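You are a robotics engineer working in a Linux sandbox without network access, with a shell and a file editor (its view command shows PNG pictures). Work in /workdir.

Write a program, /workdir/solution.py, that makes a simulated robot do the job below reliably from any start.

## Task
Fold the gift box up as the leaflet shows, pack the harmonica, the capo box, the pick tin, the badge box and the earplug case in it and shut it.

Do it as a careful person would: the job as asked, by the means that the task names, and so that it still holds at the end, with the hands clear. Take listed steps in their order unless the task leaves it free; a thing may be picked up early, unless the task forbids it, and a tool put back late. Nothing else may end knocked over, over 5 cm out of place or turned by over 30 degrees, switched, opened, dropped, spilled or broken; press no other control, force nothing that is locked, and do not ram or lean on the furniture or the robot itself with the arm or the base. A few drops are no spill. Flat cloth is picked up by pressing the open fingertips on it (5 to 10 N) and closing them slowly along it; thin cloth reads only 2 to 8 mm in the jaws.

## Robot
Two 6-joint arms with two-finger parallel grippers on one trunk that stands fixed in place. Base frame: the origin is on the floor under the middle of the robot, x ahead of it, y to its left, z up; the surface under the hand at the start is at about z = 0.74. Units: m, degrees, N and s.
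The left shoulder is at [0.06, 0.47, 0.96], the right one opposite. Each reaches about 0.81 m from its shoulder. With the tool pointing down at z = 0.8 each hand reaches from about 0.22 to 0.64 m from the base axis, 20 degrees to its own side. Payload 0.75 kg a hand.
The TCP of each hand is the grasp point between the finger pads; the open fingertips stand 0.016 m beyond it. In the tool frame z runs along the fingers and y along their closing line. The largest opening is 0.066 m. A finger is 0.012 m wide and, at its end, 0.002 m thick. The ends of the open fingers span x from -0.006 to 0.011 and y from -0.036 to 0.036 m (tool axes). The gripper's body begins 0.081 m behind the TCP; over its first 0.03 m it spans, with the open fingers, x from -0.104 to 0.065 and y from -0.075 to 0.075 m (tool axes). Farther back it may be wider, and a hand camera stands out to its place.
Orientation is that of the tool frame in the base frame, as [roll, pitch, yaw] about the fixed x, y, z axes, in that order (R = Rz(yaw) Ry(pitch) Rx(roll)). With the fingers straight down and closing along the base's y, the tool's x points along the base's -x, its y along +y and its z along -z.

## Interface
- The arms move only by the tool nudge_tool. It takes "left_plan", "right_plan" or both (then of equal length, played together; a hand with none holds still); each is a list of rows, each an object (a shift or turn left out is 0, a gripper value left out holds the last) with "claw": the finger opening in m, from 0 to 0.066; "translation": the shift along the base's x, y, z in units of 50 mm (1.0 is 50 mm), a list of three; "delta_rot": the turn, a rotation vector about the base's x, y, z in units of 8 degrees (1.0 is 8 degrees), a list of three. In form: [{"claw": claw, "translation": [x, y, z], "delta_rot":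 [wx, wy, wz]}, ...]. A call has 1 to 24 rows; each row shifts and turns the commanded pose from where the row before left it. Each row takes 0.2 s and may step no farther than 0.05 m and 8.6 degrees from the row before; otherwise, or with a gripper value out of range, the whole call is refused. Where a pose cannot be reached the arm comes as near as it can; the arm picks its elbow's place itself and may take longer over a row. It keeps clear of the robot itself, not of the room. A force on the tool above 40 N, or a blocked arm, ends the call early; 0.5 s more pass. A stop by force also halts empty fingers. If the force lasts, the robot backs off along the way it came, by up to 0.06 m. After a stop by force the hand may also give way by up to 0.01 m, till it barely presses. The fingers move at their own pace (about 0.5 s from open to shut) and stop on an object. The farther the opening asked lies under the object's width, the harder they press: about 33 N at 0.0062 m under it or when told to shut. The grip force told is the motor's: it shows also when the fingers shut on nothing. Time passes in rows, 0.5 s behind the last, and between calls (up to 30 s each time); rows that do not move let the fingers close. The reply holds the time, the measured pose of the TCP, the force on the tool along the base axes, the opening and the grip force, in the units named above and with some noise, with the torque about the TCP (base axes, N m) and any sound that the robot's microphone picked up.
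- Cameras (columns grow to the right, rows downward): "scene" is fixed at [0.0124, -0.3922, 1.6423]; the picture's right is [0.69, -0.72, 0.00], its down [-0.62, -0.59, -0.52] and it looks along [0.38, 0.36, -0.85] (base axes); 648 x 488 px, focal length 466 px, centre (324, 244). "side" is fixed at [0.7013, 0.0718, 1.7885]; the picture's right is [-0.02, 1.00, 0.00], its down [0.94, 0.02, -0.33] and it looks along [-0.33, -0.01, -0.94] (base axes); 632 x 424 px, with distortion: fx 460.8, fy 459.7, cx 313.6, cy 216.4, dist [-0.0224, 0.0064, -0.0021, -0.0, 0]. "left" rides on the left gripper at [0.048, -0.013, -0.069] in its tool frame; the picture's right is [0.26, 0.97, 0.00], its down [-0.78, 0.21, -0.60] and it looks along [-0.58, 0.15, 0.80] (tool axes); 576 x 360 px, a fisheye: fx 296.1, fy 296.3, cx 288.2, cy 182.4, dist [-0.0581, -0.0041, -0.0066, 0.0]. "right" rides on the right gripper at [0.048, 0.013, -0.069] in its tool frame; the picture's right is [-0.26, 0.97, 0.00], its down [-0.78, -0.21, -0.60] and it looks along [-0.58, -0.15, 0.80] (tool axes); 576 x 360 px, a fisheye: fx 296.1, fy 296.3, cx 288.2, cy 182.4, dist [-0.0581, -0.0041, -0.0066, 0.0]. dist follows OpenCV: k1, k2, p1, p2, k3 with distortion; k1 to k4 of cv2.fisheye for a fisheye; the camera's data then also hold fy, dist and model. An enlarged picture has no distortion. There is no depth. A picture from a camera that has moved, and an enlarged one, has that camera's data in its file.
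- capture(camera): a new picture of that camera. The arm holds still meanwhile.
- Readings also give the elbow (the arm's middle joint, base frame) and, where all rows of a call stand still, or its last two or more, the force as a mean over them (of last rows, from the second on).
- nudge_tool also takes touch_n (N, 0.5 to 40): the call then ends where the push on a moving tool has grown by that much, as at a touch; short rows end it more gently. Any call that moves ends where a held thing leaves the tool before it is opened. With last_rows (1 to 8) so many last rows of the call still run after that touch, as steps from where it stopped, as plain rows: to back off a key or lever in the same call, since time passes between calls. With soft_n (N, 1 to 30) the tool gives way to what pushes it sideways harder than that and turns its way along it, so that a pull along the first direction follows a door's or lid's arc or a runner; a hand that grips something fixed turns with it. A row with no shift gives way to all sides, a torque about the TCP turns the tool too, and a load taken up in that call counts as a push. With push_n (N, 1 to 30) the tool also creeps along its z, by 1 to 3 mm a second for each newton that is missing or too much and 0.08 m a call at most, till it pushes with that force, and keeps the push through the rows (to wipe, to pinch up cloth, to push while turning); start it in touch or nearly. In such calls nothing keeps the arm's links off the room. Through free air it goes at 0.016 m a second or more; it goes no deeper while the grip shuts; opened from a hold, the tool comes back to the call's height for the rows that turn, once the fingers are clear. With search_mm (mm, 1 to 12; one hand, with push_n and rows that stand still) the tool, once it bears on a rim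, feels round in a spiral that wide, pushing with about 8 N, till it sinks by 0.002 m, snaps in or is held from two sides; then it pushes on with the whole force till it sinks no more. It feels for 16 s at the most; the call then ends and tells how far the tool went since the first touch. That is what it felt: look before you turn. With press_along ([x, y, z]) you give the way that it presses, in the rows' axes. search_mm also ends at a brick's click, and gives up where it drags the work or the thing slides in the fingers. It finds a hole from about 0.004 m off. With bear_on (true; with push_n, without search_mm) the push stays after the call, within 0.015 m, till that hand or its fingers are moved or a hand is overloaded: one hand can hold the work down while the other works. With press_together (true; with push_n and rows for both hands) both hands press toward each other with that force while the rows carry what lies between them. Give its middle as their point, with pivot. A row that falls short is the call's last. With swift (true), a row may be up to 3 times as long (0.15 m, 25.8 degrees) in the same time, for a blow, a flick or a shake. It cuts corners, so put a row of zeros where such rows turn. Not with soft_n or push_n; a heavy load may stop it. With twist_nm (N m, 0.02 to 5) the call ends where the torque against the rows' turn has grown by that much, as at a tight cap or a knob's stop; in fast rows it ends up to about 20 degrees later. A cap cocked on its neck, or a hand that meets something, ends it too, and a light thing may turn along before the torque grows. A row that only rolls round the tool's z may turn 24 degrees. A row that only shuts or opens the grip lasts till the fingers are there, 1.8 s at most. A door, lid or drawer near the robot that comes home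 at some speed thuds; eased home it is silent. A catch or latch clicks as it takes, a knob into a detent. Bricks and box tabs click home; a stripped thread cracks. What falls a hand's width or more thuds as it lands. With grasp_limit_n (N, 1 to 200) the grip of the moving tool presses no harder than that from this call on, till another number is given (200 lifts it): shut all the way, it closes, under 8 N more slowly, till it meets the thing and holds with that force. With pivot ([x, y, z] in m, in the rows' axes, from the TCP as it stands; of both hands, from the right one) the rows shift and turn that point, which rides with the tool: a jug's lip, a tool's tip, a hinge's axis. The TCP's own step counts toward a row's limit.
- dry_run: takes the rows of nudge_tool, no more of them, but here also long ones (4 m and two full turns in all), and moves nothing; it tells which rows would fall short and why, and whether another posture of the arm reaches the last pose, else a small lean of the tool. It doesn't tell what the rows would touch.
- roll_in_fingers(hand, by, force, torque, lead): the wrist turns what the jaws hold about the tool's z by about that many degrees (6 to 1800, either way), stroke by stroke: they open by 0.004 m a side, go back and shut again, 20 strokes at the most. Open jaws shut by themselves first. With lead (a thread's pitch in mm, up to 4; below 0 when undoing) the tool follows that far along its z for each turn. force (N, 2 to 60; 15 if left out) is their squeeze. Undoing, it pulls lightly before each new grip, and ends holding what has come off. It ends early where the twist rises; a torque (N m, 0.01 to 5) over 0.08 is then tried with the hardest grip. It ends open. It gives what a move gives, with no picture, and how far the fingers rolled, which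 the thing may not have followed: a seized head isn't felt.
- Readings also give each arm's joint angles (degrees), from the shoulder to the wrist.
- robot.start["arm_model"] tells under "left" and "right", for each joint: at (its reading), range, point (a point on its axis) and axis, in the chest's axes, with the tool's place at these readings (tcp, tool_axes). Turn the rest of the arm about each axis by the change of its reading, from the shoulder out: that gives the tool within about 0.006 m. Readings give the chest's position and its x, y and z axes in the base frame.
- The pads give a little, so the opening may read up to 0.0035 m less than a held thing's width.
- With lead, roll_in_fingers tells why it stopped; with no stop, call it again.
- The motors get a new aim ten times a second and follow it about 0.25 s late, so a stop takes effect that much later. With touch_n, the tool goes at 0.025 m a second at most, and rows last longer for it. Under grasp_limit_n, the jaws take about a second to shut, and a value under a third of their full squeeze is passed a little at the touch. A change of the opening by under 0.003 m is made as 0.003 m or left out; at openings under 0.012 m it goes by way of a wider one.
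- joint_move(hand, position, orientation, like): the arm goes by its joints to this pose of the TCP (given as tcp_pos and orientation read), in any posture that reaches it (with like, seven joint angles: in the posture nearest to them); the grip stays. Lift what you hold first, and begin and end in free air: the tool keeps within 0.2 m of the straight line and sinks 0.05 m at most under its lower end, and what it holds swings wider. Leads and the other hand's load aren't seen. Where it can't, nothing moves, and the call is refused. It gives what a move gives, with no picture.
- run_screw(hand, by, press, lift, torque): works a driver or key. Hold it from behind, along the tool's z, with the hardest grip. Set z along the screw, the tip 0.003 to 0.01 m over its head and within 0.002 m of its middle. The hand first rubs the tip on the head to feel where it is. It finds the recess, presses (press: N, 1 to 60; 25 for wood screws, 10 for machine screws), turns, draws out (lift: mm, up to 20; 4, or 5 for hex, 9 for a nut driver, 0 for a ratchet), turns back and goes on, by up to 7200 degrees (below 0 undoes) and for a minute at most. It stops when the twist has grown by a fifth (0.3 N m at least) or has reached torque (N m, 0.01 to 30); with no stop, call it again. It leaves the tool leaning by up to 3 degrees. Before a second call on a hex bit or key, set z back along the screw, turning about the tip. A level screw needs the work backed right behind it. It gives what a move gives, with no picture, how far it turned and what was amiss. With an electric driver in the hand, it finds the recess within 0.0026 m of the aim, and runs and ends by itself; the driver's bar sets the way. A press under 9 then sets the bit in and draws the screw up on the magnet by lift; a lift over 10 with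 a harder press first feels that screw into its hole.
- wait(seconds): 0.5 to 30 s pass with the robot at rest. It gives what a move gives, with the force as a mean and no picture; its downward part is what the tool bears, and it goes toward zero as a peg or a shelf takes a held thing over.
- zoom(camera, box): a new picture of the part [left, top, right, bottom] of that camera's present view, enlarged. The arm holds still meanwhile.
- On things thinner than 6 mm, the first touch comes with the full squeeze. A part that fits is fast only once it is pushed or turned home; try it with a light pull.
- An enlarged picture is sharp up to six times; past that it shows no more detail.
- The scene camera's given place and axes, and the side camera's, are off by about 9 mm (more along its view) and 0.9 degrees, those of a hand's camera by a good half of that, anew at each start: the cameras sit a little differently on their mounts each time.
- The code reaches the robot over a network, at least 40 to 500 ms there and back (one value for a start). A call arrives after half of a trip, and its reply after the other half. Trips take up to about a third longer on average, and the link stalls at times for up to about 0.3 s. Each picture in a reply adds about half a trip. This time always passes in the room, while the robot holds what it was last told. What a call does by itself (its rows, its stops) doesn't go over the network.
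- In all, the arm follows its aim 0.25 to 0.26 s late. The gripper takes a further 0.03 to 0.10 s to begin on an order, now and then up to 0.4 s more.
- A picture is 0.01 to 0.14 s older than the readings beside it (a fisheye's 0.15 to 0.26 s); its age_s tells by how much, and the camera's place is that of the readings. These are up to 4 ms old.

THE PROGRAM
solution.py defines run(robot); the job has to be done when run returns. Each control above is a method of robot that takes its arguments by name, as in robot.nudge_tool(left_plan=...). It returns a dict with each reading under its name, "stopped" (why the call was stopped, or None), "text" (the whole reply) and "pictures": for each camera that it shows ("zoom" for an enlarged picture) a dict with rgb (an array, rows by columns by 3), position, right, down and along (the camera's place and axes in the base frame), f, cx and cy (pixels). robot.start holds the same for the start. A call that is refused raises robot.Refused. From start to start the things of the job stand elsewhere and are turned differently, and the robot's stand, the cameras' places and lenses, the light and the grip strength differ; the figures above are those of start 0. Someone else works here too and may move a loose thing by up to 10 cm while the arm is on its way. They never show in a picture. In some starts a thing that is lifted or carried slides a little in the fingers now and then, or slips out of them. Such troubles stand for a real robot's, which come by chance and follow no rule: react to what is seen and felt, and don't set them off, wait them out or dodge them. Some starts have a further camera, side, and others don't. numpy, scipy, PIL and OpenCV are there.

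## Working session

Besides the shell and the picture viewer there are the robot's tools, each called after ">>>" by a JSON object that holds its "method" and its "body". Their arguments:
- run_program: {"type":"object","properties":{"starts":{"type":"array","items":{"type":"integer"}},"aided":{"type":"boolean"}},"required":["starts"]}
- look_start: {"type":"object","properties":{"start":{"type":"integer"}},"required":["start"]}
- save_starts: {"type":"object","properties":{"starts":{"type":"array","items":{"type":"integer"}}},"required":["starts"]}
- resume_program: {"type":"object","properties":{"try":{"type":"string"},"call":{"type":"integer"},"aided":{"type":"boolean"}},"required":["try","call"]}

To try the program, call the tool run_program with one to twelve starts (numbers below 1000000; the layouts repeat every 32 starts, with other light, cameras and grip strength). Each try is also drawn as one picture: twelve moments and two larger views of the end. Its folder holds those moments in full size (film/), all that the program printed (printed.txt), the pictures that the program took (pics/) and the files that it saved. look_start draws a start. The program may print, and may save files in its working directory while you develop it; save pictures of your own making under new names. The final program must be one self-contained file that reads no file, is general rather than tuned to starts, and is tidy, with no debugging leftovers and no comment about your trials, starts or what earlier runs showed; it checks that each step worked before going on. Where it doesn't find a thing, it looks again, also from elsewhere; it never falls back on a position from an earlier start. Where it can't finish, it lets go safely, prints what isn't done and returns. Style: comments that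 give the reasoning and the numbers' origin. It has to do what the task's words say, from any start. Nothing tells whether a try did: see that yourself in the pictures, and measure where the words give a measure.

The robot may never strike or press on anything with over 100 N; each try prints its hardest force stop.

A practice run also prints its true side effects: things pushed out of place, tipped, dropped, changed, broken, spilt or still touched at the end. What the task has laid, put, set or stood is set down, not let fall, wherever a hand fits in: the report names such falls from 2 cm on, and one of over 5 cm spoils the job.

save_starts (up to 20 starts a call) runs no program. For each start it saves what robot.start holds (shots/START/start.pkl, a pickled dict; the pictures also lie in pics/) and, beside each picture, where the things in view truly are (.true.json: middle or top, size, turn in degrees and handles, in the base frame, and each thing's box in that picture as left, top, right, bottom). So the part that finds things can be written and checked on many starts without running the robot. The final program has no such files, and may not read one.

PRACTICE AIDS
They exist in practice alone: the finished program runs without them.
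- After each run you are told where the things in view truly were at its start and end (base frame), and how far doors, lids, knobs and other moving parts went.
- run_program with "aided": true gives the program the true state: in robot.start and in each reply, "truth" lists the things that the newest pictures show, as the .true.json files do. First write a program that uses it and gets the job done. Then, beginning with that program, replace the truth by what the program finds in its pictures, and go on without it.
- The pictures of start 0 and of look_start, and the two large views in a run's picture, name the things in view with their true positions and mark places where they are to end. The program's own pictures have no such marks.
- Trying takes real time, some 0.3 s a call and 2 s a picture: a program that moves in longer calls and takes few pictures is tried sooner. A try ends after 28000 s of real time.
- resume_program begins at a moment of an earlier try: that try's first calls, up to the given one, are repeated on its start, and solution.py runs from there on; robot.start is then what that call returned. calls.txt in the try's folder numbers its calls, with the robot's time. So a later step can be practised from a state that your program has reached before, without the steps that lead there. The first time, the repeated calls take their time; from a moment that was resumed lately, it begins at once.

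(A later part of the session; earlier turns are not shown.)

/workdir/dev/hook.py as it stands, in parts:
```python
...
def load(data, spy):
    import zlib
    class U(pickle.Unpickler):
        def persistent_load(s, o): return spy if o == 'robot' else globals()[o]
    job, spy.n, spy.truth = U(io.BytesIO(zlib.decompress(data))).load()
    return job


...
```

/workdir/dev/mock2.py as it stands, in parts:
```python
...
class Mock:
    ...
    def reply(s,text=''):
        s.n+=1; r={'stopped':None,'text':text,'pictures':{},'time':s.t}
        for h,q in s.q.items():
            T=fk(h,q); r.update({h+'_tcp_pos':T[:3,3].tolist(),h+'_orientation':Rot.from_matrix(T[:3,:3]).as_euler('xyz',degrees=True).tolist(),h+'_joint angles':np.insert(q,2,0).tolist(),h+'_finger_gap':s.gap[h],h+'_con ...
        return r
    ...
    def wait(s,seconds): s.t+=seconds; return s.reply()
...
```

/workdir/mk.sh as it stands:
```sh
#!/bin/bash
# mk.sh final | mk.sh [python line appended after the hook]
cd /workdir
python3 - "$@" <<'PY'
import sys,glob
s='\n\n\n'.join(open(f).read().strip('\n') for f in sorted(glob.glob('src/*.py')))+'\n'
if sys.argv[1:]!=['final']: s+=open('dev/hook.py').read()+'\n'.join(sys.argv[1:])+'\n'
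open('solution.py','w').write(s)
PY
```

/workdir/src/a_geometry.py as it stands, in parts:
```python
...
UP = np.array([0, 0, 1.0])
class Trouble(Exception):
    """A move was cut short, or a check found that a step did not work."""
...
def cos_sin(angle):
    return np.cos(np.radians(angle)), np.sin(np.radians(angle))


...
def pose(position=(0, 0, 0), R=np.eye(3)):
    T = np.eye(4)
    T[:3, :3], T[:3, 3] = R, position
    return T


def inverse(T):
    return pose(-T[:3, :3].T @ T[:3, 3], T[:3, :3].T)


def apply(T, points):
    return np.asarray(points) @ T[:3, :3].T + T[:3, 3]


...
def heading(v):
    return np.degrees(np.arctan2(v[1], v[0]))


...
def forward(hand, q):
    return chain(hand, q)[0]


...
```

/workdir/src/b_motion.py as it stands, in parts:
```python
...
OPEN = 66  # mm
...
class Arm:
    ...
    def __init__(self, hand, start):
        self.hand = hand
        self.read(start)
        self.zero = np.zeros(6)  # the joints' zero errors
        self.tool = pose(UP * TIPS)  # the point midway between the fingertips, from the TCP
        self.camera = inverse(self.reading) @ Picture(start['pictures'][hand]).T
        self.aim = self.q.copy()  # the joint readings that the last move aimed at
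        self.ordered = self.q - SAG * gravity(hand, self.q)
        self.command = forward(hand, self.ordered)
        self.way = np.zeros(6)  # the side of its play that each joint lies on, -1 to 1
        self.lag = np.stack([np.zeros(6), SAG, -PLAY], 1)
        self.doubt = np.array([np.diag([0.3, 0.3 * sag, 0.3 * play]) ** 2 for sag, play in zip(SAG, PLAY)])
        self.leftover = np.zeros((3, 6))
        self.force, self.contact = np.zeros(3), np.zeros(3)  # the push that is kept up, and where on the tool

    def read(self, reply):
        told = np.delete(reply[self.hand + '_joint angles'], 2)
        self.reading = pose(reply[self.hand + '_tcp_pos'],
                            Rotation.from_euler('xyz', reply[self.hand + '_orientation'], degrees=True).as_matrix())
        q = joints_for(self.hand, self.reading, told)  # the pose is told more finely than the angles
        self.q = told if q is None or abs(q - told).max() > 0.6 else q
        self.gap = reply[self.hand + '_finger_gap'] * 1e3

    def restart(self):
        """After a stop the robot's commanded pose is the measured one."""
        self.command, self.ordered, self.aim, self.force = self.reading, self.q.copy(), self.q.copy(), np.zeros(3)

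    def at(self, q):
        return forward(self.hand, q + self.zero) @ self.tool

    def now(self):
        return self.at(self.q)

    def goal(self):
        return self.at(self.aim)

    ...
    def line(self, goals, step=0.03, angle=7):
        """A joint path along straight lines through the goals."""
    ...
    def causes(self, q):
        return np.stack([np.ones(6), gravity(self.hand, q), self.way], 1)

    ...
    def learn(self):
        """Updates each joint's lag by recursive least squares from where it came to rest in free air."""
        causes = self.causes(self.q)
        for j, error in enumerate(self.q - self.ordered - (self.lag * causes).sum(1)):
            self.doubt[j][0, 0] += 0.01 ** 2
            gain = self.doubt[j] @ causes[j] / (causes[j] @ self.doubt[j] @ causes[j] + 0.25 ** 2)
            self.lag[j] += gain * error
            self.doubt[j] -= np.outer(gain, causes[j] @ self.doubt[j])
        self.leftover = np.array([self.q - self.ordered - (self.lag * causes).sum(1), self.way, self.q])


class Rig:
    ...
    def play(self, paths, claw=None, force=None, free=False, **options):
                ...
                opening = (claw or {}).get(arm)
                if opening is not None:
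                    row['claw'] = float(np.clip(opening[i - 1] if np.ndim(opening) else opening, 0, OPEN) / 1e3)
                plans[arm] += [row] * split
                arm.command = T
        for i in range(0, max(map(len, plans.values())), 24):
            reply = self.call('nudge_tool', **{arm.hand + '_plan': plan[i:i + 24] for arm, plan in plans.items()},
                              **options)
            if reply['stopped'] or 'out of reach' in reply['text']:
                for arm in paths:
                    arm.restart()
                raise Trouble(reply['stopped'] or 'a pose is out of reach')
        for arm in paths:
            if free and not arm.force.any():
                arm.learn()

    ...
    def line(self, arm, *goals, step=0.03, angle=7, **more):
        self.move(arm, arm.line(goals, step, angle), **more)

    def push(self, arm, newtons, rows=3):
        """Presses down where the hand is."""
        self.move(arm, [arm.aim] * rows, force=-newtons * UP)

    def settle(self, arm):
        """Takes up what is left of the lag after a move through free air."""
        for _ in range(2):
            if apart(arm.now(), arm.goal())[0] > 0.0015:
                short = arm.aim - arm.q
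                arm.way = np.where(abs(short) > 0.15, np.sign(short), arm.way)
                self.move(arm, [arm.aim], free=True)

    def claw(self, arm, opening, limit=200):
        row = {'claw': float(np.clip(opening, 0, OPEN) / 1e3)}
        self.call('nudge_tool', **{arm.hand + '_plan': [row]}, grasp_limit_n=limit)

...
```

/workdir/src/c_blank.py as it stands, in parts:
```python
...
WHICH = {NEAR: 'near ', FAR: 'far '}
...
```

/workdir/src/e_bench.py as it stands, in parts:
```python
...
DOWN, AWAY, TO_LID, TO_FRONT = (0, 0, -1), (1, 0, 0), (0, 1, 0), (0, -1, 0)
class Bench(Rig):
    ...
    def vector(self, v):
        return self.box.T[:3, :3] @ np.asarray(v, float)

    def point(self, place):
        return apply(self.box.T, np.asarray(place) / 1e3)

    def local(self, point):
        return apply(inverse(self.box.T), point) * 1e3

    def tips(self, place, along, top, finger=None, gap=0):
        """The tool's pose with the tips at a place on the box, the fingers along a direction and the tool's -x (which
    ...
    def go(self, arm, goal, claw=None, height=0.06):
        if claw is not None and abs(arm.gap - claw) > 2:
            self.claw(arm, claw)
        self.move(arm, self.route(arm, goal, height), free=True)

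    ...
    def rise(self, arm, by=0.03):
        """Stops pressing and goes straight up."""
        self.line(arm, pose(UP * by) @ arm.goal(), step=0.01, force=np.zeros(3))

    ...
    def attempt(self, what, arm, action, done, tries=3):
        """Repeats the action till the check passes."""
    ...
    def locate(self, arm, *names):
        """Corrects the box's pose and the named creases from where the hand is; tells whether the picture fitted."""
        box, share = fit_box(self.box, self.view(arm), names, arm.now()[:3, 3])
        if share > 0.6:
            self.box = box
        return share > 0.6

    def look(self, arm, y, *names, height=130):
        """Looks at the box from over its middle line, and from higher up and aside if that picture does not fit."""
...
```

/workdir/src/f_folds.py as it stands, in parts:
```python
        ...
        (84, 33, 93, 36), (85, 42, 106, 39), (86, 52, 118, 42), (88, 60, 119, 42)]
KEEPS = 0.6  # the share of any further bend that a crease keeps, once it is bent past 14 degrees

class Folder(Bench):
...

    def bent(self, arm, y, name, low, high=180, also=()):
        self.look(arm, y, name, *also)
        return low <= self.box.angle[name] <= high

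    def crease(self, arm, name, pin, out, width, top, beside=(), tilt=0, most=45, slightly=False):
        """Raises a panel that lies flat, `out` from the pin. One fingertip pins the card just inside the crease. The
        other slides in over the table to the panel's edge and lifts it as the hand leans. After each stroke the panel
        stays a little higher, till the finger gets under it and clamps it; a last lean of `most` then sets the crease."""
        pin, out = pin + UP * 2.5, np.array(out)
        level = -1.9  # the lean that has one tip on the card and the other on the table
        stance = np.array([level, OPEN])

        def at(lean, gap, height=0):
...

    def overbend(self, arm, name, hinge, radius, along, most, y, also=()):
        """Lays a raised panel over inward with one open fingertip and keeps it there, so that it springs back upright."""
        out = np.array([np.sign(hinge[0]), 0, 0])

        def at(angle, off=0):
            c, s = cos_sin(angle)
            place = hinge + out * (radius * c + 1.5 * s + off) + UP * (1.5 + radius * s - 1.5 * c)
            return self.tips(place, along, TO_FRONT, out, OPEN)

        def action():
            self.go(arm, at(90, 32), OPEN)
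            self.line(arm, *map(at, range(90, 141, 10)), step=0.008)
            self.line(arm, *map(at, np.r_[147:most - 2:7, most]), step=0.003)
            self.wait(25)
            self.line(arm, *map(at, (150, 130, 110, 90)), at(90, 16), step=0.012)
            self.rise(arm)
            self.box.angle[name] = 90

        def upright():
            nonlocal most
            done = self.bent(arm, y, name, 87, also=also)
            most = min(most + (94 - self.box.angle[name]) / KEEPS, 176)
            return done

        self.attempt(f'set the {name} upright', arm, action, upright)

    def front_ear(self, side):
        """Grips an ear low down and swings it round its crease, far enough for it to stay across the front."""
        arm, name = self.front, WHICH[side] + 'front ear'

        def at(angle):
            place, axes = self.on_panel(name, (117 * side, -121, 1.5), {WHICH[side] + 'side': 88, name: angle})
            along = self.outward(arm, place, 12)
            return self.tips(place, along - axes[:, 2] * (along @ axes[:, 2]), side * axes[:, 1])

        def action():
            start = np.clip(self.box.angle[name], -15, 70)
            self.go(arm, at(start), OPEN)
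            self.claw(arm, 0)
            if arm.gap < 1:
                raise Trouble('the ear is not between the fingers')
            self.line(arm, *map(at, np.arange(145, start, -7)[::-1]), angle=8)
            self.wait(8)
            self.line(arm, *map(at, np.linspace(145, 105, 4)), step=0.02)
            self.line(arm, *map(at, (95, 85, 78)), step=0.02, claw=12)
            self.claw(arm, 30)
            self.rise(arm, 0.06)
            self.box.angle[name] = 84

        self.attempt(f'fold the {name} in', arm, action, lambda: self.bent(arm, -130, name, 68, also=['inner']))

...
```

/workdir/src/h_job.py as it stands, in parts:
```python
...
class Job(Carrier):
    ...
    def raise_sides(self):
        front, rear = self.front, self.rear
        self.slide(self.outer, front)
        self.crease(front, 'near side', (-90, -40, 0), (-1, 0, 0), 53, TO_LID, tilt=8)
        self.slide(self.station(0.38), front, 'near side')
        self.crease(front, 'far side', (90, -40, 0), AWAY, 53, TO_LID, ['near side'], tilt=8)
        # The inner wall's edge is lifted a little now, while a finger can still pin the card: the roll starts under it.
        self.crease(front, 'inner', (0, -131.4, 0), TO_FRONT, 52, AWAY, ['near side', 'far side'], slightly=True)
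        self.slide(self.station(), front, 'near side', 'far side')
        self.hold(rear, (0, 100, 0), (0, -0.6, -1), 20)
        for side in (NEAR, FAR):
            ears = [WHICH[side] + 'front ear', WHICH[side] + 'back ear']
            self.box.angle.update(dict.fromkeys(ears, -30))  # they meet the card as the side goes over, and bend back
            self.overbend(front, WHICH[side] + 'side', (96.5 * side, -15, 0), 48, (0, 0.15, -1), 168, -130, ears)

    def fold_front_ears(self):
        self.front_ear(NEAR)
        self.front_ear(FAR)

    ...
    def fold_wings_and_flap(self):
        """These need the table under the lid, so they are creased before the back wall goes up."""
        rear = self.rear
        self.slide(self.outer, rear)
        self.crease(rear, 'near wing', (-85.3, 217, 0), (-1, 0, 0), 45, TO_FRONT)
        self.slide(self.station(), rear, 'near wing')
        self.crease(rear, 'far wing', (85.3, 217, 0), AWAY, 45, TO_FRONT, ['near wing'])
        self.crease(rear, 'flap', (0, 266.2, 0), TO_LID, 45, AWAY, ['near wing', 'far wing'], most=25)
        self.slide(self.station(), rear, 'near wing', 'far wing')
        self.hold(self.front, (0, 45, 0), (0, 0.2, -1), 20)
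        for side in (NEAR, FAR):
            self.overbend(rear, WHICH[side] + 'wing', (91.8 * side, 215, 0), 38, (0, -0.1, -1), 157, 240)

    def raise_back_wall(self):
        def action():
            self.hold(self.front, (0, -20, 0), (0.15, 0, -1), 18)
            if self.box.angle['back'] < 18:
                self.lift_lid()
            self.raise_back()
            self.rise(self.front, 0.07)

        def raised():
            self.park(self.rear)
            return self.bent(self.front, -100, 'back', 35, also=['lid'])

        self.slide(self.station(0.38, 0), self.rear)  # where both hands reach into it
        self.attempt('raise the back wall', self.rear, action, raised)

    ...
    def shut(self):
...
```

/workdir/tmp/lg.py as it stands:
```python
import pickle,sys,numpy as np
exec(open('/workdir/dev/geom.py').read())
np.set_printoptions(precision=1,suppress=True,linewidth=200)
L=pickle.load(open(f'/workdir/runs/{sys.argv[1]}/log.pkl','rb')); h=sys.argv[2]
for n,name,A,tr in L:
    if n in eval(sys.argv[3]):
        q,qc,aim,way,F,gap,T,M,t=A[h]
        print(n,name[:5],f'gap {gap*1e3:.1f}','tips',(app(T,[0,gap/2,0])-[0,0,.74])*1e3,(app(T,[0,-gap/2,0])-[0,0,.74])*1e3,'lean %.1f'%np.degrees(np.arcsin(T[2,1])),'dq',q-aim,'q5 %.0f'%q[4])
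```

```bash
cd /workdir; ls runs/043_start23; f=$(grep -l "later" dev/*.py runs/043_start23/*.py 2>/dev/null); echo $f; tail -22 runs/043_start23/solution.py 2>/dev/null | cut -c1-240; grep -n "side" dev/e1[3-8].py | cut -c1-220 | head -20
```

```text
calls.txt
film
film.png
log.pkl
pics
printed.txt
solution.py
states.pkl
runs/043_start23/solution.py
        p=tip(0,0,start); s.go(a,at(p+[0,-16,0],45,0),claw=0); g.line(a,at(p+[0,-3,0],45,0),step=0.007)
        go(steps(4,(0,0,start,33),(12,7,46,33),(35,11,55,33)),[0]*8)
        go([(35,11,55,33)]*9,[14,21,28,35,42,50,58,66,66])
        K=[(35,11,55,33),(50,12,57,33),(64,13,60,33),(74,15,65,33),(80,20,72,33),(83,26,82,34),(84,33,93,36),(85,42,106,39),(86,52,118,42),(88,60,119,42)]
        for p,q in zip(K,K[1:]): go(steps(4,p,q))
        g.line(a,s.hand((0,-73,16),(0,0,-1),top),claw=0.006,free=False); s.say(a,'pinched')
        g.line(a,s.hand((0,-73,7),(0,0,-1),top),step=0.003,free=False); s.say(a,'down')
def body(g,j,box,F,B):
    j.hold(B,(0,100,0),(0,-0.6,-1),(1,0,0),20)
    a=F
    for sx,plan in ((-1,((157,0),(157,30),(157,0))),(1,((174,0),(174,30),(185,0)))):
        out=np.array([sx,0,0.]); nm=('left','right')[sx>0]+' side'
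        def at(t,r=48,du=0):
            c,n=cs(t); return j.hand(out*(96.5+r*c+1.5*n+du)+[0,-15,1.5+r*n-1.5*c],(0,0.15,-1),(0,-1,0),out,66)
        def say(tag): print(tag,g.truth['gift box '+nm]['now'],a.F.round(),((a.now()-a.goal())[:3,3]*1e3).round())
        j.go(a,at(90,du=32),claw=0.066)
        for most,secs in plan:
            g.line(a,*[at(t) for t in np.r_[90:141:10]],step=0.008,free=False); g.line(a,*[at(t) for t in np.r_[150:most:7,most]],step=0.003,free=False); say('pressed')
            if secs: g.call('wait',seconds=secs); say('held')
            g.line(a,*[at(t) for t in (150,130,110,90)],at(90,du=16),step=0.008,free=False); say('free')
        g.call('wait',seconds=20); say('later'); j.let_go(a,0.03)
def run(robot): session(robot,'038_start23',154,body)
dev/e13.py:2:    j.crease(F,'side-',(-96.5,-30,0),(-1,0,0),53,(0,1,0))
dev/e13.py:3:    g.swing(F,j.hand((20,-100,130),(0,-0.1,-1),(0,1,0)),claw=0.066); relocate(g,box,F,names=['side-'])
dev/e13.py:4:    j.crease(F,'side+',(96.5,-40,0),(1,0,0),53,(0,1,0),tilt=8,names=['side-'])
dev/e13.py:5:    g.swing(F,j.hand((0,-100,130),(0,-0.1,-1),(0,1,0)),claw=0.066); relocate(g,box,F,names=['side-','side+'])
dev/e13.py:7:    g.swing(F,j.hand((0,-150,130),(0,-0.1,-1),(0,1,0)),claw=0.066); relocate(g,box,F,names=['side-','side+','inner'])
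dev/e14.py:7:        T=a.now(); sg=np.sign(T[:3,1]@j.vec(out)); A,B=[j.local(app(T,[0,k*sg*a.gap/2,0])) for k in (-1,1)]; th=angles(g).get('+side',0)
dev/e14.py:11:        j.go(a,at(lean,66,28),claw=0.066,height=0.06); relocate(g,box,a,names=['side-'])
dev/e16.py:2:    box.ang.update({'side-':90,'side+':94,'front ear-':-25,'front ear+':-35,'back ear-':-25,'back ear+':-35})
dev/e16.py:3:    j.go(F,j.hand((0,-130,130),(0,0.0,-1),(0,1,0)),claw=0.066); relocate(g,box,F,names=['side-','side+','inner','front ear-','front ear+'])
dev/e18.py:2:    box.ang.update({'front':90,'top':90,'inner':90,'side-':90,'side+':90,'front ear-':90,'front ear+':90})
```

```bash
cd /workdir; grep -h -i "reach\|would meet" runs/*/printed.txt | cut -c1-400 | head -5; grep -n "reach" dev/motion.py | cut -c1-250
```

```text
    if q is None: raise Trouble(f'{s.h} hand cannot reach {G[:3,3]}')
<run_path>.Trouble: right hand cannot reach [ 0.5  -0.02  1.08]
    if q is None: raise Trouble(f'{s.h} hand cannot reach {G[:3,3]}')
<run_path>.Trouble: left hand cannot reach [ 0.44 -0.01  0.75]
50 !! None ['right hand out of reach, approached as far as the arm can: row 12 (row 12: the arm would meet the other arm; short by 0.004 m and 0.0 degrees)', 'the left forearm leant on something, up to 12 N']
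38:                if q is None: raise Trouble(f'{s.h} hand cannot reach {G[:3,3]}')
44:        if q is None: raise Trouble(f'{s.h} hand cannot reach {G[:3,3]}')
102:            if r['stopped'] or 'out of reach' in r['text']:
104:                raise Trouble(r['stopped'] or 'out of reach')
```

```bash
cd /workdir; python3 lg.py 59 | grep -i -n "reach\|body" | cut -c1-260; n=$(python3 lg.py 59 | grep -i "body" | head -1 | cut -d' ' -f1); python3 lg.py 59 $((n-2)) $((n+12)) | cut -c1-220; sed -n 96,106p dev/motion.py | cut -c1-250
```

```text
14:126 land/push  right hand out of reach, approached as far as the arm can: row 3 (row 3: the arm would meet the robot's body; short by 0.005 m and
17:139 land/push  right hand out of reach, approached as far as the arm can: row 3 (row 3: the arm would meet the robot's body; short by 0.004 m and
22:166 crease/land  right hand out of reach, approached as far as the arm can: row 2 (row 2: the arm would meet the robot's body; short by 0.003 m and
25:178 crease/land  right hand out of reach, approached as far as the arm can: row 2 (row 2: the arm would meet the robot's body; short by 0.004 m and
/workdir/runs/059_start23 1 185
124 crease/land r[-125 -41 8] e[-2 -1 -2] g66  <gift 379 -56 742 -3 0> 
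125 crease/land r[-122 -39 4] e[1 1 2] g65  
126 land/push r[-122 -37 4] e[1 3 2] g66   right hand out of reach, approached as far as the arm can: row 3 (row 3: the arm would meet the robot's body; short by 0.005 m and
127 back_off/push r[-121 -37 4] e[1 0 0] g66  
128 back_off/claw r[-121 -37 4] e[1 0 0] g65  
129 crease/back_off r[-123 -44 32] e[0 -2 -2] g66  
130 back_off/rise r[-122 -43 82] e[1 -1 -2] g66  
131 crease/go r[-0 -110 130] e[-0 -0 0] g66  
132 crease/wait  
133 raise_sides/crease  fit 1.00 moved [ 2.2 -0.3] off [ 2.8 -4.5] -0.6 near side:0(0)
134 land/go r[-123 -40 31] e[-0 -0 1] g66  
135 land/wait  
136 crease/land  fit 1.00 moved [-0.8  2.1] off [ 1.9 -2.3] -0.6 
137 crease/land r[-122 -40 9] e[1 -0 -0] g66  
138 crease/land r[-123 -38 4] e[1 2 2] g66  
                c=claw.get(a)
                if c is not None: row['claw']=float(c[i] if np.ndim(c) else c)
                plans[a]+=[row]*m; a.cmd=T
        n=len(next(iter(plans.values())))
        for i in range(0,n,24):
            r=s.call('nudge_tool',**{a.h+'_plan':p[i:i+24] for a,p in plans.items()},**kw)
            if r['stopped'] or 'out of reach' in r['text']:
                for a in paths: a.resync()
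                raise Trouble(r['stopped'] or 'out of reach')
        if free:
            for a in paths:
```

```bash
cd /workdir; cat > tmp/ed.py <<'PY'
def sub(f,a,b,n=1):
    f='/workdir/'+f if '/' in f else __import__('glob').glob(f'/workdir/src/{f}*')[0]
    s=open(f).read(); assert s.count(a)>=1,(f,a); assert n==0 or s.count(a)==n,(f,a,s.count(a)); open(f,'w').write(s.replace(a,b))
def cut(f,a,b,new):
    f=__import__('glob').glob(f'/workdir/src/{f}*')[0]; s=open(f).read(); assert s.count(a)==1,(a,s.count(a)); i=s.index(a); j=s.index(b,i) if b else len(s); open(f,'w').write(s[:i]+new+s[j:])
PY
python3 - <<'PY'
exec(open('/workdir/tmp/ed.py').read())
sub('b',"""            if reply['stopped'] or 'out of reach' in reply['text']:
                for arm in paths:
                    arm.restart()
                raise Trouble(reply['stopped'] or 'a pose is out of reach')
""","""            if reply['stopped']:
                raise Trouble(reply['stopped'])
            if 'out of reach' in reply['text']:
                for arm in paths:
                    arm.restart(sure=False)
                raise Trouble('a pose is out of reach')
""")
sub('b','''    def restart(self):
        """After a stop the robot's commanded pose is the measured one."""
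''','''    def restart(self, sure=True):
        """After a stop the robot's commanded pose is the measured one. After a row that fell short it is near that."""
        self.sure = sure
''')
sub('b',"""        self.way = np.zeros(6)  # the side""","""        self.sure = True  # whether the command above is known to be the robot's
        self.way = np.zeros(6)  # the side""")
sub('b',"""        causes = self.causes(self.q)
        for j""","""        causes = self.causes(self.q)
        if not self.sure:
            self.ordered = self.q - (self.lag * causes).sum(1)
            self.command, self.sure = forward(self.hand, self.ordered), True
        for j""")
cut('f','    def overbend(','    def front_ear(','''    def overbend(self, arm, name, hinge, radius, along, lead, y, also=()):
        """Lays a raised panel over inward with one open fingertip and keeps it there, so that it springs back upright.
        The card gives way slowly, so the hand is led on by no more than `lead` degrees at a time, about 12 N."""
        out, most = np.array([np.sign(hinge[0]), 0, 0]), 154

        def at(angle, off=0):
            c, s = cos_sin(angle)
            place = hinge + out * (radius * c + 1.5 * s + off) + UP * (1.5 + radius * s - 1.5 * c)
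            return self.tips(place, along, TO_FRONT, out, OPEN)

        def action():
            aim = 140
            self.go(arm, at(90, 32), OPEN)
            self.line(arm, *map(at, range(90, aim + 1, 10)), step=0.008)
            for _ in range(9):
                height = self.local(arm.now()[:3, 3] + arm.goal()[:3, 3] * 0)[2] - self.local(at(180)[:3, 3])[2]
                angle = 180 - np.degrees(np.arcsin(np.clip((height + 0.5) / radius, 0, 1)))
                if angle > most - 2:
                    break
                aim = min(aim + most - angle, max(angle, 136) + lead, 178)
                self.line(arm, at(aim), step=0.003)
                self.wait(4)
            self.wait(18)
            self.line(arm, *map(at, (aim - 12, 130, 110, 90)), at(90, 16), step=0.012)
            self.rise(arm)
            self.box.angle[name] = 90

        def upright():
            nonlocal most, lead
            done = self.bent(arm, y, name, 87, also=also)
            most, lead = min(most + (93 - self.box.angle[name]) / KEEPS, 170), lead + 2
            return done

        self.attempt(f'set the {name} upright', arm, action, upright)

''')
sub('f',"self.local(arm.now()[:3, 3] + arm.goal()[:3, 3] * 0)[2] - self.local(at(180)[:3, 3])[2]","(arm.now() - at(180))[2, 3] * 1e3")
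sub('f',"np.clip((height + 0.5) / radius, 0, 1)","np.clip(height / radius, 0, 1)")
sub('h',"48, (0, 0.15, -1), 168, -130, ears)","48, (0, 0.15, -1), 15 + 5 * side, -130, ears)")
sub('h',"(0, -0.1, -1), 157, 240)","(0, -0.1, -1), 12, 240)")
sub('h',"""            self.box.angle.update(dict.fromkeys(ears, -30))  # they meet the card as the side goes over, and bend back
""","""            self.box.angle.update(dict.fromkeys(ears, -22))  # they meet the card as the side goes over, and bend back
""")
sub('dev/hook.py',"l[:130]","l[:330 if 'reach' in l else 60]")
PY
./mk.sh "RESUME=('060_start23',2)"; python3 - <<'PY'
import pickle
print({k:v[0] for k,v in pickle.load(open('/workdir/runs/060_start23/states.pkl','rb')).items()})
PY
```

```text
{0: 0, 1: 60, 2: 105}
```

```bash
cd /workdir; ./mk.sh "RESUME=('060_start23',2)" "Arm.sure=True"
```

```text
(no output)
```

>>> {"method": "resume_program", "body": {"try": "060_start23", "call": 105, "aided": true}}

```text
start 23: the program ran to its end; ended at 816 s after 298 calls; force stops 1, the hardest at 40 N; side effects: gift box back is still touched; picture: runs/061_start23/film.png
truly, at the start (base frame, m): gift box middle [0.388, -0.06, 0.741], turned -4.0 degrees; harmonica middle [0.428, -0.369, 0.75], turned -20.0 degrees; gift box inside top [0.388, -0.059, 0.743], turned -4.0 degrees; capo box middle [0.598, -0.346, 0.75], turned 98.0 degrees; pick tin middle [0.325, -0.477, 0.749], turned 149.0 degrees; badge box middle [0.291, 0.298, 0.749], turned 172.0 degrees; earplug case middle [0.473, 0.441, 0.75], turned -24.0 degrees; gift box inner wall middle [0.375, -0.222, 0.741], turned to -0.0 degrees (shut 90.0, open 0.0); gift box wall top middle [0.378, -0.193, 0.741], turned to -0.0 degrees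 (shut 90.0, open 0.0); gift box front wall middle [0.38, -0.163, 0.741], turned to -0.0 degrees (shut 90.0, open 0.0); gift box right front ear middle [0.503, -0.172, 0.741], turned to -0.0 degrees (shut 90.0, open 0.0); gift box left front ear middle [0.257, -0.153, 0.741], turned to -0.0 degrees (shut 90.0, open 0.0); gift box left back ear middle [0.273, 0.051, 0.741], turned to 0.0 degrees (shut 90.0, open 0.0); gift box left lid wing middle [0.291, 0.152, 0.741], turned to 0.0 degrees (shut 90.0, open 0.0); gift box left side middle [0.265, -0.051, 0.741], turned to 0.0 degrees (shut 90.0, open 0.0); gift box back wall middle [0.395, 0.043, 0.741], turned to -0.0 degrees (shut 90.0, open 0.0)
truly, at the end (base frame, m): gift box middle [0.391, -0.056, 0.741], turned -3.0 degrees; harmonica middle [0.459, -0.434, 0.75], turned -1.0 degrees; gift box inside top [0.391, -0.054, 0.743], turned -3.0 degrees; capo box middle [0.598, -0.346, 0.75], turned 98.0 degrees; pick tin middle [0.325, -0.477, 0.749], turned 149.0 degrees; badge box middle [0.35, 0.363, 0.749], turned -180.0 degrees; earplug case middle [0.473, 0.441, 0.75], turned -24.0 degrees; gift box back wall middle [0.396, 0.047, 0.741], turned to -0.0 degrees (shut 90.0, open 0.0); gift box lid middle [0.401, 0.145, 0.741], turned to 0.0 degrees (shut 90.0, open 0.0); gift box right back ear middle [0.501, 0.041, 0.767], turned to -0.0 degrees (shut 90.0, open 0.0); gift box left back ear middle [0.288, 0.052, 0.765], turned to 0.0 degrees (shut 90.0, open 0.0); gift box inner wall middle [0.383, -0.216, 0.752], turned to 24.4 degrees (shut 90.0, open 0.0); gift box right side middle [0.496, -0.061, 0.767], turned to 71.5 degrees (shut 90.0, open 0.0); gift box right lid wing middle [0.513, 0.143, 0.742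], turned to 0.1 degrees (shut 90.0, open 0.0); gift box wall top middle [0.384, -0.189, 0.742], turned to 0.1 degrees (shut 90.0, open 0.0); gift box front wall middle [0.386, -0.159, 0.742], turned to 0.0 degrees (shut 90.0, open 0.0)
truly, parts that move: gift box inner wall turns from 90 (shut) to 0 (open) degrees: -0 at the start, -0 to 54.2 on the way, 24.4 at the end; gift box wall top turns from 90 (shut) to 0 (open) degrees: -0 at the start, -1.1 to 12.1 on the way, 0.1 at the end; gift box front wall turns from 90 (shut) to 0 (open) degrees: -0 at the start, -0.1 to 0.8 on the way, 0 at the end; gift box right front ear turns from 90 (shut) to 0 (open) degrees: -0 at the start, -0.2 to 0.2 on the way, -0.2 at the end; gift box left front ear turns from 90 (shut) to 0 (open) degrees: -0 at the start, -0 to -0 on the way, 0 at the end; gift box left back ear turns from 90 (shut) to 0 (open) degrees: 0 at the start, 0 to 0 on the way, 0 at the end; gift box left lid wing turns from 90 (shut) to 0 (open) degrees: 0 at the start, 0 to 0.6 on the way, 0.6 at the end; gift box left side turns from 90 (shut) to 0 (open) degrees: 0 at the start, 0 to 128.3 on the way, 64.5 at the end
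[2@105] raise the near side: not done yet
raise the far side: not done yet
raise the far side: not done yet
233 !! ['stopped in row 8 (right hand): the force on the tool passed ']
raise the far side: stopped in row 8 (right hand): the force on the tool passed its limit at 40 N (the readings are from after the stop); the commanded pose is now the measured one
raise the inner: not done yet
raise the inner: not done yet
raise the inner: not done yet
set the near side upright: not done yet
set the near side upright: not done yet
set the near side upright: not done yet
TROUBLE raise the sides 403 could not set the near side upright
```

```bash
cd /workdir; python3 lg.py 61 330 362 | cut -c1-200; python3 lg.py 61 190 312 | grep -v "wait\|/go\|rise\|go/claw" | cut -c1-150
```

```text
/workdir/runs/061_start23 106 403
330 seen_there/park l[-127 462 244] e[-2 2 4] g0 inner:24 near side:71 far side:72 <gift 390 -55 741 -3 0> 
331 go/claw r[2 -5 25] e[2 0 3] g66  
332 seen_there/go r[4 -129 135] e[4 1 5] g66  
333 seen_there/wait  
334 slide/seen_there  fit 0.98 moved [-2.7  0.7] off [ 2.3 -4.3] 0.1 near side:72(71) far side:72(72)
335 hold/go l[4 100 22] e[4 -1 10] g0  
336 raise_sides/hold l[2 98 4] e[2 -2 2] g0  
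337 hold/push l[3 97 4] e[3 -3 2] g0  
338 overbend/go r[-83 -29 83] e[13 -14 34] g66  
339 overbend/go r[-93 -15 55] e[4 -0 5] g66  
340 raise_sides/overbend r[-25 -13 37] e[3 2 4] g66  
341 raise_sides/overbend r[-19 -11 34] e[5 4 5] g66  
342 overbend/wait  
343 raise_sides/overbend r[-17 -11 34] e[6 4 6] g66  
344 overbend/wait  
345 raise_sides/overbend r[-17 -11 32] e[6 4 6] g66  
346 overbend/wait  
347 raise_sides/overbend r[-16 -11 30] e[6 4 6] g66  
348 overbend/wait  
349 raise_sides/overbend r[-15 -10 30] e[6 5 7] g66  
350 overbend/wait  
351 raise_sides/overbend r[-14 -11 28] e[6 4 6] g66  
352 overbend/wait  
353 raise_sides/overbend r[-13 -10 28] e[6 4 7] g66  
354 overbend/wait  
355 raise_sides/overbend r[-13 -11 25] e[6 4 6] g66  
356 overbend/wait  
357 overbend/wait  
358 raise_sides/overbend r[-79 -15 49] e[2 0 -0] g66 near side:65 
359 overbend/rise r[-80 -12 82] e[1 3 3] g66  
360 upright/go r[-2 -118 131] e[-2 12 1] g66  
361 upright/go r[4 -127 135] e[4 2 5] g66  
362 upright/wait  
/workdir/runs/061_start23 106 403
190 crease/land r[123 -40 3] e[-0 0 1] g66 near side:71 <gift 385 -56 742 -1 0> 
191 land/push r[123 -40 2] e[0 0 0] g66  
192 strokes/claw r[121 -40 2] e[-2 0 -0] g60  
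193 strokes/lean_to r[121 -40 2] e[1 0 0] g60  
194 strokes/lean_to r[110 -39 13] e[-6 1 -4] g38 far side:3 <gift 388 -56 742 0 0> 
195 raise_sides/crease r[111 -41 22] e[-5 -1 -4] g41  
200 raise_sides/crease  fit 0.98 moved [ 4.3 -0. ] off [ 2.7 -4. ] -0.6 far side:3(3) near side:73(71)
203 crease/land  fit 0.98 moved [-1.6 -1.7] off [ 1.1 -5.7] -0.5 near side:73(71)
204 crease/land r[126 -39 11] e[3 1 2] g66  
205 crease/land r[124 -41 3] e[1 -1 1] g66  
206 land/push r[124 -41 2] e[1 -1 0] g66  
207 strokes/claw r[121 -40 2] e[-2 0 -0] g58  
208 strokes/lean_to r[121 -40 2] e[2 -0 0] g58  
209 strokes/lean_to r[113 -41 14] e[-2 -1 -3] g42 far side:12 <gift 384 -58 742 -1 0> 
210 raise_sides/crease r[111 -42 20] e[-4 -2 -5] g41  
215 raise_sides/crease  fit 0.99 moved [-3.   1.4] off [ 2.1 -4.3] -0.4 far side:12(12) near side:73(71)
218 crease/land  fit 1.00 moved [-1.1 -1.4] off [ 1.  -5.7] -0.4 near side:73(71)
219 crease/land r[125 -38 12] e[2 2 2] g66  
220 crease/land r[124 -39 4] e[1 0 2] g66  
221 land/push r[125 -40 3] e[2 0 0] g66  
222 strokes/claw r[121 -40 2] e[-2 1 0] g56  
223 strokes/lean_to r[121 -39 3] e[3 0 0] g56  
224 strokes/lean_to r[112 -40 22] e[2 -0 -1] g49 far side:59 
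225 strokes/push r[112 -40 23] e[2 -0 -0] g49  
226 strokes/lean_to r[124 -40 3] e[1 -0 1] g66 far side:27 <gift 381 -57 741 -2 0> 
227 strokes/push r[124 -40 2] e[1 -0 0] g66  
228 strokes/claw r[122 -39 2] e[-1 1 0] g45  <gift 387 -57 742 -2 0> 
229 strokes/lean_to r[117 -40 3] e[5 0 0] g37 far side:41 
230 strokes/lean_to r[102 -42 11] e[-1 -2 -5] g20 far side:108 <gift 385 -60 741 -2 0> 
231 strokes/lean_to r[96 -41 5] e[4 -1 1] g3 far side:101 
232 strokes/claw r[95 -41 5] e[4 -1 1] g2 far side:103 
233 strokes/lean_to r[93 -40 6] e[0 0 0] g3 far side:133  stopped in row 8 (right hand): the force on the tool passed 
234 back_off/push r[93 -41 6] e[-0 -0 -0] g2  
235 back_off/claw r[99 -41 14] e[6 -1 8] g24 far side:108 <gift 382 -59 741 -3 0> 
236 crease/back_off r[79 -40 38] e[8 4 11] g25 far side:98 <gift 363 -57 752 -4 6> 
241 raise_sides/crease  fit 0.99 moved [-12.5   2.2] off [ 2.5 -4.5] 0.0 far side:72(72) near side:72(71)
244 crease/land  fit 1.00 moved [-0.7  1.9] off [ 1.8 -2.7] 0.2 near side:72(71) far side:72(72)
245 crease/land r[-1 -162 10] e[-1 2 1] g66  
246 crease/land r[1 -161 3] e[2 3 2] g66  
247 land/push r[2 -160 2] e[3 4 1] g66  
248 land/lean_to r[1 -164 3] e[1 0 1] g66  <gift 369 -60 742 -2 0> 
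249 land/lean_to r[2 -164 2] e[2 1 1] g65  
250 strokes/claw r[2 -162 2] e[2 2 1] g59  
251 strokes/lean_to r[1 -162 2] e[1 -1 1] g59  
252 strokes/lean_to r[2 -156 19] e[2 1 2] g40  
253 raise_sides/crease r[4 -154 34] e[4 3 10] g40  
258 raise_sides/crease  fit 1.00 moved [ 0.3 -4. ] off [ 2.1 -3.7] -0.5 inner:1(-0) near side:72(71) far side:72(72)
261 crease/land  fit 1.00 moved [0.1 1.2] off [ 2.2 -2.5] -0.5 near side:72(71) far side:70(72)
262 crease/land r[-1 -163 11] e[-1 1 3] g66  
263 crease/land r[-1 -162 2] e[-1 2 1] g66  
264 land/push r[1 -160 2] e[1 4 1] g66  
265 land/lean_to r[-1 -163 3] e[-0 2 1] g66  
266 land/lean_to r[0 -162 2] e[1 2 1] g65  
267 strokes/claw r[0 -163 2] e[0 1 1] g58  <gift 371 -65 742 -3 0> 
268 strokes/lean_to r[-0 -162 2] e[-0 -2 1] g58  
269 strokes/lean_to r[1 -155 17] e[1 1 0] g38  <gift 373 -61 742 -4 0> 
270 raise_sides/crease r[3 -153 32] e[3 3 8] g38  
275 raise_sides/crease  fit 0.99 moved [ 4.3 -2.8] off [ 2.5 -4.3] 0.4 inner:1(-0) near side:72(71) far side:72(72)
278 crease/land  fit 1.00 moved [-0.7  1.3] off [ 1.8 -3.1] 0.5 near side:72(71) far side:70(72)
279 crease/land r[-1 -165 9] e[-1 -0 1] g66  
280 crease/land r[-1 -163 2] e[-1 2 1] g66  
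281 land/push r[-0 -163 2] e[-0 1 0] g66  
282 land/lean_to r[-1 -163 3] e[-1 2 1] g66  
283 land/lean_to r[-1 -163 1] e[-1 2 0] g66  
284 strokes/claw r[-1 -163 2] e[-1 2 1] g56  <gift 373 -65 742 -3 0> 
285 strokes/lean_to r[-1 -162 3] e[-2 -2 1] g56  
286 strokes/lean_to r[1 -157 18] e[1 -1 2] g48 inner:10 top:4 <gift 376 -60 742 -4 0> 
287 strokes/push r[1 -155 17] e[1 1 1] g40 inner:3 top:-1 
288 strokes/lean_to r[2 -161 6] e[2 4 4] g66  <gift 377 -54 742 -4 0> 
289 strokes/push r[-0 -163 2] e[-0 1 0] g66  
290 strokes/claw r[-1 -159 2] e[-1 5 1] g49  <gift 377 -58 742 -4 0> 
291 strokes/lean_to r[-1 -159 3] e[-1 -2 1] g49  
292 strokes/lean_to r[2 -147 23] e[2 2 3] g48 inner:37 top:12 <gift 380 -55 742 -4 0> 
293 strokes/push r[3 -146 25] e[3 3 5] g38 inner:14 top:-1 
294 strokes/lean_to r[2 -160 6] e[3 4 4] g66  
295 raise_sides/crease r[-2 -165 15] e[-2 -1 5] g66  
299 raise_sides/crease  fit 0.99 moved [6.9 6.6] off [ 1.8 -4.5] 0.1 inner:15(14) near side:73(71) far side:72(72)
302 crease/land  fit 0.98 moved [-0.3  1.9] off [ 1.5 -2.6] 0.2 near side:73(71) far side:69(72)
303 crease/land r[-1 -163 10] e[-0 1 1] g66  
304 crease/land r[-0 -161 2] e[-0 3 1] g66  
305 land/push r[1 -160 2] e[2 4 0] g66  
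306 land/lean_to r[-0 -166 3] e[-0 -1 2] g66  <gift 380 -58 742 -4 0> 
307 land/lean_to r[1 -165 2] e[1 -0 1] g66  
308 strokes/claw r[1 -165 2] e[1 -0 1] g56  <gift 380 -61 742 -4 0> 
309 strokes/lean_to r[0 -164 2] e[0 -5 1] g56  
310 strokes/lean_to r[2 -153 22] e[2 -2 -0] g45 inner:52 top:11 <gift 382 -53 742 -4 0> 
311 strokes/push r[3 -151 26] e[3 0 4] g40 inner:54 
312 strokes/lean_to r[4 -160 7] e[5 5 5] g66 inner:24 top:0 <gift 382 -46 742 -4 0> 
```

```bash
cd /workdir; python3 - <<'PY'
exec(open('/workdir/tmp/ed.py').read())
cut('b','    def restart(','    def at(self, q)','''    def restart(self):
        """After a stop, or a row that fell short, the robot commands about what keeps the hand where it is."""
        self.aim, self.ordered = self.q.copy(), self.q - (self.lag * self.causes(self.q)).sum(1)
        self.command, self.force, self.sure = forward(self.hand, self.ordered), np.zeros(3), False

''')
sub('b',"arm.restart(sure=False)","arm.restart()")
cut('f','    def crease(','    def front_ear(','''    def crease(self, arm, name, pin, out, width, top, beside=(), tilt=0, enough=45):
        """Raises a panel that lies flat, `out` from the pin. One fingertip pins the card just inside the crease. The
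        other slides in over the table to the panel's edge and lifts it as the hand leans. After each stroke the panel
        stays higher (about 11, 28 and 58 degrees), till the finger gets under it and the jaws nearly close on it."""
        pin, out = pin + UP * 2.5, np.array(out)
        level = -1.9  # the lean that has one tip on the card and the other on the table
        stance = np.array([level, OPEN])

        def at(lean, gap, height=0):
            (c, s), (upright, aside) = cos_sin(lean), cos_sin(tilt)
            along = (out * s - UP * c) * upright + (0, aside, 0)
            x = np.cross(out * c + UP * s, along)
            return self.tips(pin + UP * (height + 5 * abs(aside)), along, x * np.sign(x @ top), -out, gap)

        def lean_to(gap, *leans, **more):
            """Turns about the pinning fingertip; each lean comes with its degrees a row."""
            goals = []
            for lean, step in leans:
                count = int(max(abs(stance - (lean, gap)) / (step, 10))) + 1
                goals += [at(*stage) for stage in np.linspace(stance, (lean, gap), count + 1)[1:]]
                stance[:] = lean, gap
            arm.contact = apply(inverse(goals[-1]), self.point(pin))
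            self.line(arm, *goals, step=1, angle=90, **more)

        def land():
            self.go(arm, at(level, OPEN, 28), OPEN)
            self.locate(arm, *beside)
            self.line(arm, at(level, OPEN, 7), step=0.006, free=True)
            arm.contact = apply(inverse(arm.goal()), self.point(pin))
            self.line(arm, at(level, OPEN), step=0.004)
            self.push(arm, 14)
            stance[:] = level, OPEN
            for _ in range(2):
                y = arm.now()[:3, 1]
                wrong = np.degrees(np.arcsin(y[2] * np.sign(y @ self.vector(out)))) - level
                if abs(wrong) > 0.35:
                    lean_to(OPEN, (stance[0] - wrong, 1))

        def strokes():
            for _ in range(5):
                flat = self.box.angle[name] < 8
                self.claw(arm, width - 13 if flat else 0, limit=8)  # more than 8 N would buckle the panel
                lean_to(arm.gap, (stance[0], 1))
                if arm.gap > 6:
                    lean_to(arm.gap, *([(18, 1.5), (29, 2)] if flat else [(18, 3), (45, 3)]))
                if arm.gap < (width - 10 if flat else 1.2):
                    return  # the finger has slipped over the edge
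                self.box.angle[name] = 11 if flat else 58 if arm.gap < 25 else 28
                if arm.gap < 30:
                    lean_to(arm.gap, (10, 5), force=-3 * UP)
                else:
                    self.push(arm, 3, rows=2)
                lean_to(OPEN, (level, 5), claw=OPEN)
                if self.box.angle[name] > enough:
                    return
                self.push(arm, 14, rows=2)

        def action():
            land()
            strokes()
            self.line(arm, pose(UP * 0.008) @ arm.goal(), step=0.003, force=np.zeros(3))
            self.rise(arm, 0.07)

        y = np.clip(pin[1] - 70 if arm is self.front else pin[1] + 20, -150, 240)
        self.attempt(f'raise the {name}', arm, action, lambda: self.bent(arm, y, name, enough, beside), tries=8)

    def overbend(self, arm, name, hinge, out, width, along, top, rest, lead, also=()):
        """Lays a raised panel over inward with one open fingertip and keeps it there, so that it springs back to the
        angle `rest`. Card gives way slowly, so the hand runs ahead of it by `lead` degrees at most, some 12 N."""
        out, radius, most = np.array(out), width - 8, YIELDS + rest / KEEPS

        def at(angle, off=0):
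            c, s = cos_sin(angle)
            place = hinge + out * (radius * c + 1.5 * s + off) + UP * (1.5 + radius * s - 1.5 * c)
            return self.tips(place, along, top, out, OPEN)

        def reached():
            tip = self.local(arm.now()[:3, 3]) + out * OPEN / 2 - hinge
            return heading((tip @ out, tip[2] - 1.5)) + np.degrees(1.5 / radius)

        def action():
            aim = min(most - 8, 140)  # beyond 140 degrees a side's ears rub on the card
            self.go(arm, at(min(self.box.angle[name], 90) - 5, 20), OPEN)
            self.settle(arm)
            self.line(arm, *map(at, np.linspace(90, aim, 6)), step=0.008)
            for _ in range(9):
                if reached() > most - 2:
                    break
                aim = min(aim + most - reached(), max(aim, reached() + lead), 178)
                self.line(arm, at(aim), step=0.003)
                self.wait(4)
            self.wait(18)
            self.line(arm, *map(at, np.linspace(aim, rest, 5)[1:]), at(rest, 16), step=0.012)
            self.rise(arm)
            self.box.angle[name] = rest

        def stands():
            nonlocal most, lead
            done = self.bent(arm, -130 if arm is self.front else 240, name, rest - 6, also)
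            most, lead = min(most + (rest - self.box.angle[name]) / KEEPS, most + 10, 170), lead + 2
            return done

        self.attempt(f'stand the {name} up', arm, action, stands)

''')
sub('f',"KEEPS = 0.6  # the share of any further bend that a crease keeps, once it is bent past 14 degrees","YIELDS, KEEPS = 14, 0.66  # a crease that is held bent keeps this share of its bend beyond 14 degrees")
sub('f',"""    def bent(self, arm, y, name, low, high=180, also=()):
        self.look(arm, y, name, *also)
        return low <= self.box.angle[name] <= high""","""    def bent(self, arm, y, name, least, also=()):
        self.look(arm, y, name, *also)
        return self.box.angle[name] >= least""")
sub('h',"['near side', 'far side'], slightly=True)","['near side', 'far side'], enough=20)")
cut('h',"            self.overbend(front,","\n    def fold_front_ears","""            self.overbend(front, WHICH[side] + 'side', (96.5 * side, -15, 0), (side, 0, 0), 53, (0, 0.15, -1), TO_FRONT,
                          rest=93, lead=15 + 5 * side, also=ears)  # the arm is softer at the far side
""")
sub('h',"['near wing', 'far wing'], most=25)","['near wing', 'far wing'])")
sub('h',"rear, 'near wing', 'far wing')\n","rear, 'near wing', 'far wing', 'flap')\n")
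cut('h',"            self.overbend(rear,","\n    def raise_back_wall","""            self.overbend(rear, WHICH[side] + 'wing', (91.8 * side, 215, 0), (side, 0, 0), 45, (0, -0.1, -1), TO_FRONT,
                          rest=94, lead=12)
        # The flap is left short of square: its spring against the front wall is what keeps the lid shut.
        self.overbend(rear, 'flap', (0, 272.7, 0), TO_LID, 45, (0.1, 0, -1), AWAY, rest=72, lead=12)
""")
PY
./mk.sh "RESUME=('060_start23',2)" "Arm.sure=True"
```

```text
(no output)
```

>>> {"method": "resume_program", "body": {"try": "060_start23", "call": 105, "aided": true}}

```text
start 23: the program ran to its end; ended at 814 s after 312 calls; force stops 0; side effects: gift box is still touched; picture: runs/062_start23/film.png
truly, at the start (base frame, m): gift box middle [0.388, -0.06, 0.741], turned -4.0 degrees; harmonica middle [0.428, -0.369, 0.75], turned -20.0 degrees; gift box inside top [0.388, -0.059, 0.743], turned -4.0 degrees; capo box middle [0.598, -0.346, 0.75], turned 98.0 degrees; pick tin middle [0.325, -0.477, 0.749], turned 149.0 degrees; badge box middle [0.291, 0.298, 0.749], turned 172.0 degrees; earplug case middle [0.473, 0.441, 0.75], turned -24.0 degrees; gift box inner wall middle [0.375, -0.222, 0.741], turned to -0.0 degrees (shut 90.0, open 0.0); gift box wall top middle [0.378, -0.193, 0.741], turned to -0.0 degrees (shut 90.0, open 0.0); gift box front wall middle [0.38, -0.163, 0.741], turned to -0.0 degrees (shut 90.0, open 0.0); gift box right front ear middle [0.503, -0.172, 0.741], turned to -0.0 degrees (shut 90.0, open 0.0); gift box left front ear middle [0.257, -0.153, 0.741], turned to -0.0 degrees (shut 90.0, open 0.0); gift box left back ear middle [0.273, 0.051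, 0.741], turned to 0.0 degrees (shut 90.0, open 0.0); gift box left lid wing middle [0.291, 0.152, 0.741], turned to 0.0 degrees (shut 90.0, open 0.0); gift box left side middle [0.265, -0.051, 0.741], turned to 0.0 degrees (shut 90.0, open 0.0); gift box back wall middle [0.395, 0.043, 0.741], turned to -0.0 degrees (shut 90.0, open 0.0)
truly, at the end (base frame, m): gift box middle [0.378, -0.044, 0.741], turned 1.0 degrees; harmonica middle [0.459, -0.434, 0.75], turned -1.0 degrees; gift box inside top [0.377, -0.043, 0.743], turned 1.0 degrees; capo box middle [0.598, -0.346, 0.75], turned 98.0 degrees; pick tin middle [0.325, -0.477, 0.749], turned 149.0 degrees; badge box middle [0.35, 0.363, 0.749], turned -180.0 degrees; earplug case middle [0.473, 0.441, 0.75], turned -24.0 degrees; gift box back wall middle [0.376, 0.059, 0.742], turned to 0.0 degrees (shut 90.0, open 0.0); gift box right side middle [0.474, -0.043, 0.768], turned to 89.8 degrees (shut 90.0, open 0.0); gift box right back ear middle [0.486, 0.057, 0.768], turned to -26.0 degrees (shut 90.0, open 0.0); gift box left side middle [0.281, -0.046, 0.768], turned to 89.9 degrees (shut 90.0, open 0.0); gift box left back ear middle [0.264, 0.052, 0.768], turned to -32.2 degrees (shut 90.0, open 0.0); gift box right front ear middle [0.446, -0.118, 0.768], turned to 87.2 degrees (shut 90.0, open 0.0); gift box front wall middle [0.379, -0.138, 0.762], turned to 51.2 degrees (shut 90.0, open 0.0); gift box inner wall middle [0.379, -0.132, 0.806], turned to 34.7 degrees (shut 90.0, open 0.0); gift box left front ear middle [0.311, -0.12, 0.768], turned to 87.2 degrees (shut 90.0, open 0.0)
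truly, parts that move: gift box inner wall turns from 90 (shut) to 0 (open) degrees: -0 at the start, -0 to 63.6 on the way, 34.7 at the end; gift box wall top turns from 90 (shut) to 0 (open) degrees: -0 at the start, -0.4 to 97.2 on the way, 54.7 at the end; gift box front wall turns from 90 (shut) to 0 (open) degrees: -0 at the start, -0.2 to 90.9 on the way, 51.2 at the end; gift box right front ear turns from 90 (shut) to 0 (open) degrees: -0 at the start, -49.6 to 144.4 on the way, 87.2 at the end; gift box left front ear turns from 90 (shut) to 0 (open) degrees: -0 at the start, -61.4 to 143.5 on the way, 87.2 at the end; gift box left back ear turns from 90 (shut) to 0 (open) degrees: 0 at the start, -61.7 to 0 on the way, -32.2 at the end; gift box left lid wing turns from 90 (shut) to 0 (open) degrees: 0 at the start, 0 to 0.1 on the way, 0.1 at the end; gift box left side turns from 90 (shut) to 0 (open) degrees: 0 at the start, 0 to 157.1 on the way, 89.9 at the end
[2@105] raise the near side: not done yet
raise the far side: not done yet
[3@323] [4@348] lock the front wall: the two walls are not pinched together
lock the front wall: not done yet
390 !! ['stopped in row 4 (right hand): the held thing left the tool;']
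lock the front wall: stopped in row 4 (right hand): the held thing left the tool; the commanded pose is now the measured one
lock the front wall: not done yet
410 !! ['stopped in row 4 (right hand): the held thing left the tool;']
lock the front wall: stopped in row 4 (right hand): the held thing left the tool; the commanded pose is now the measured one
lock the front wall: not done yet
TROUBLE roll the front wall over 417 could not lock the front wall
```

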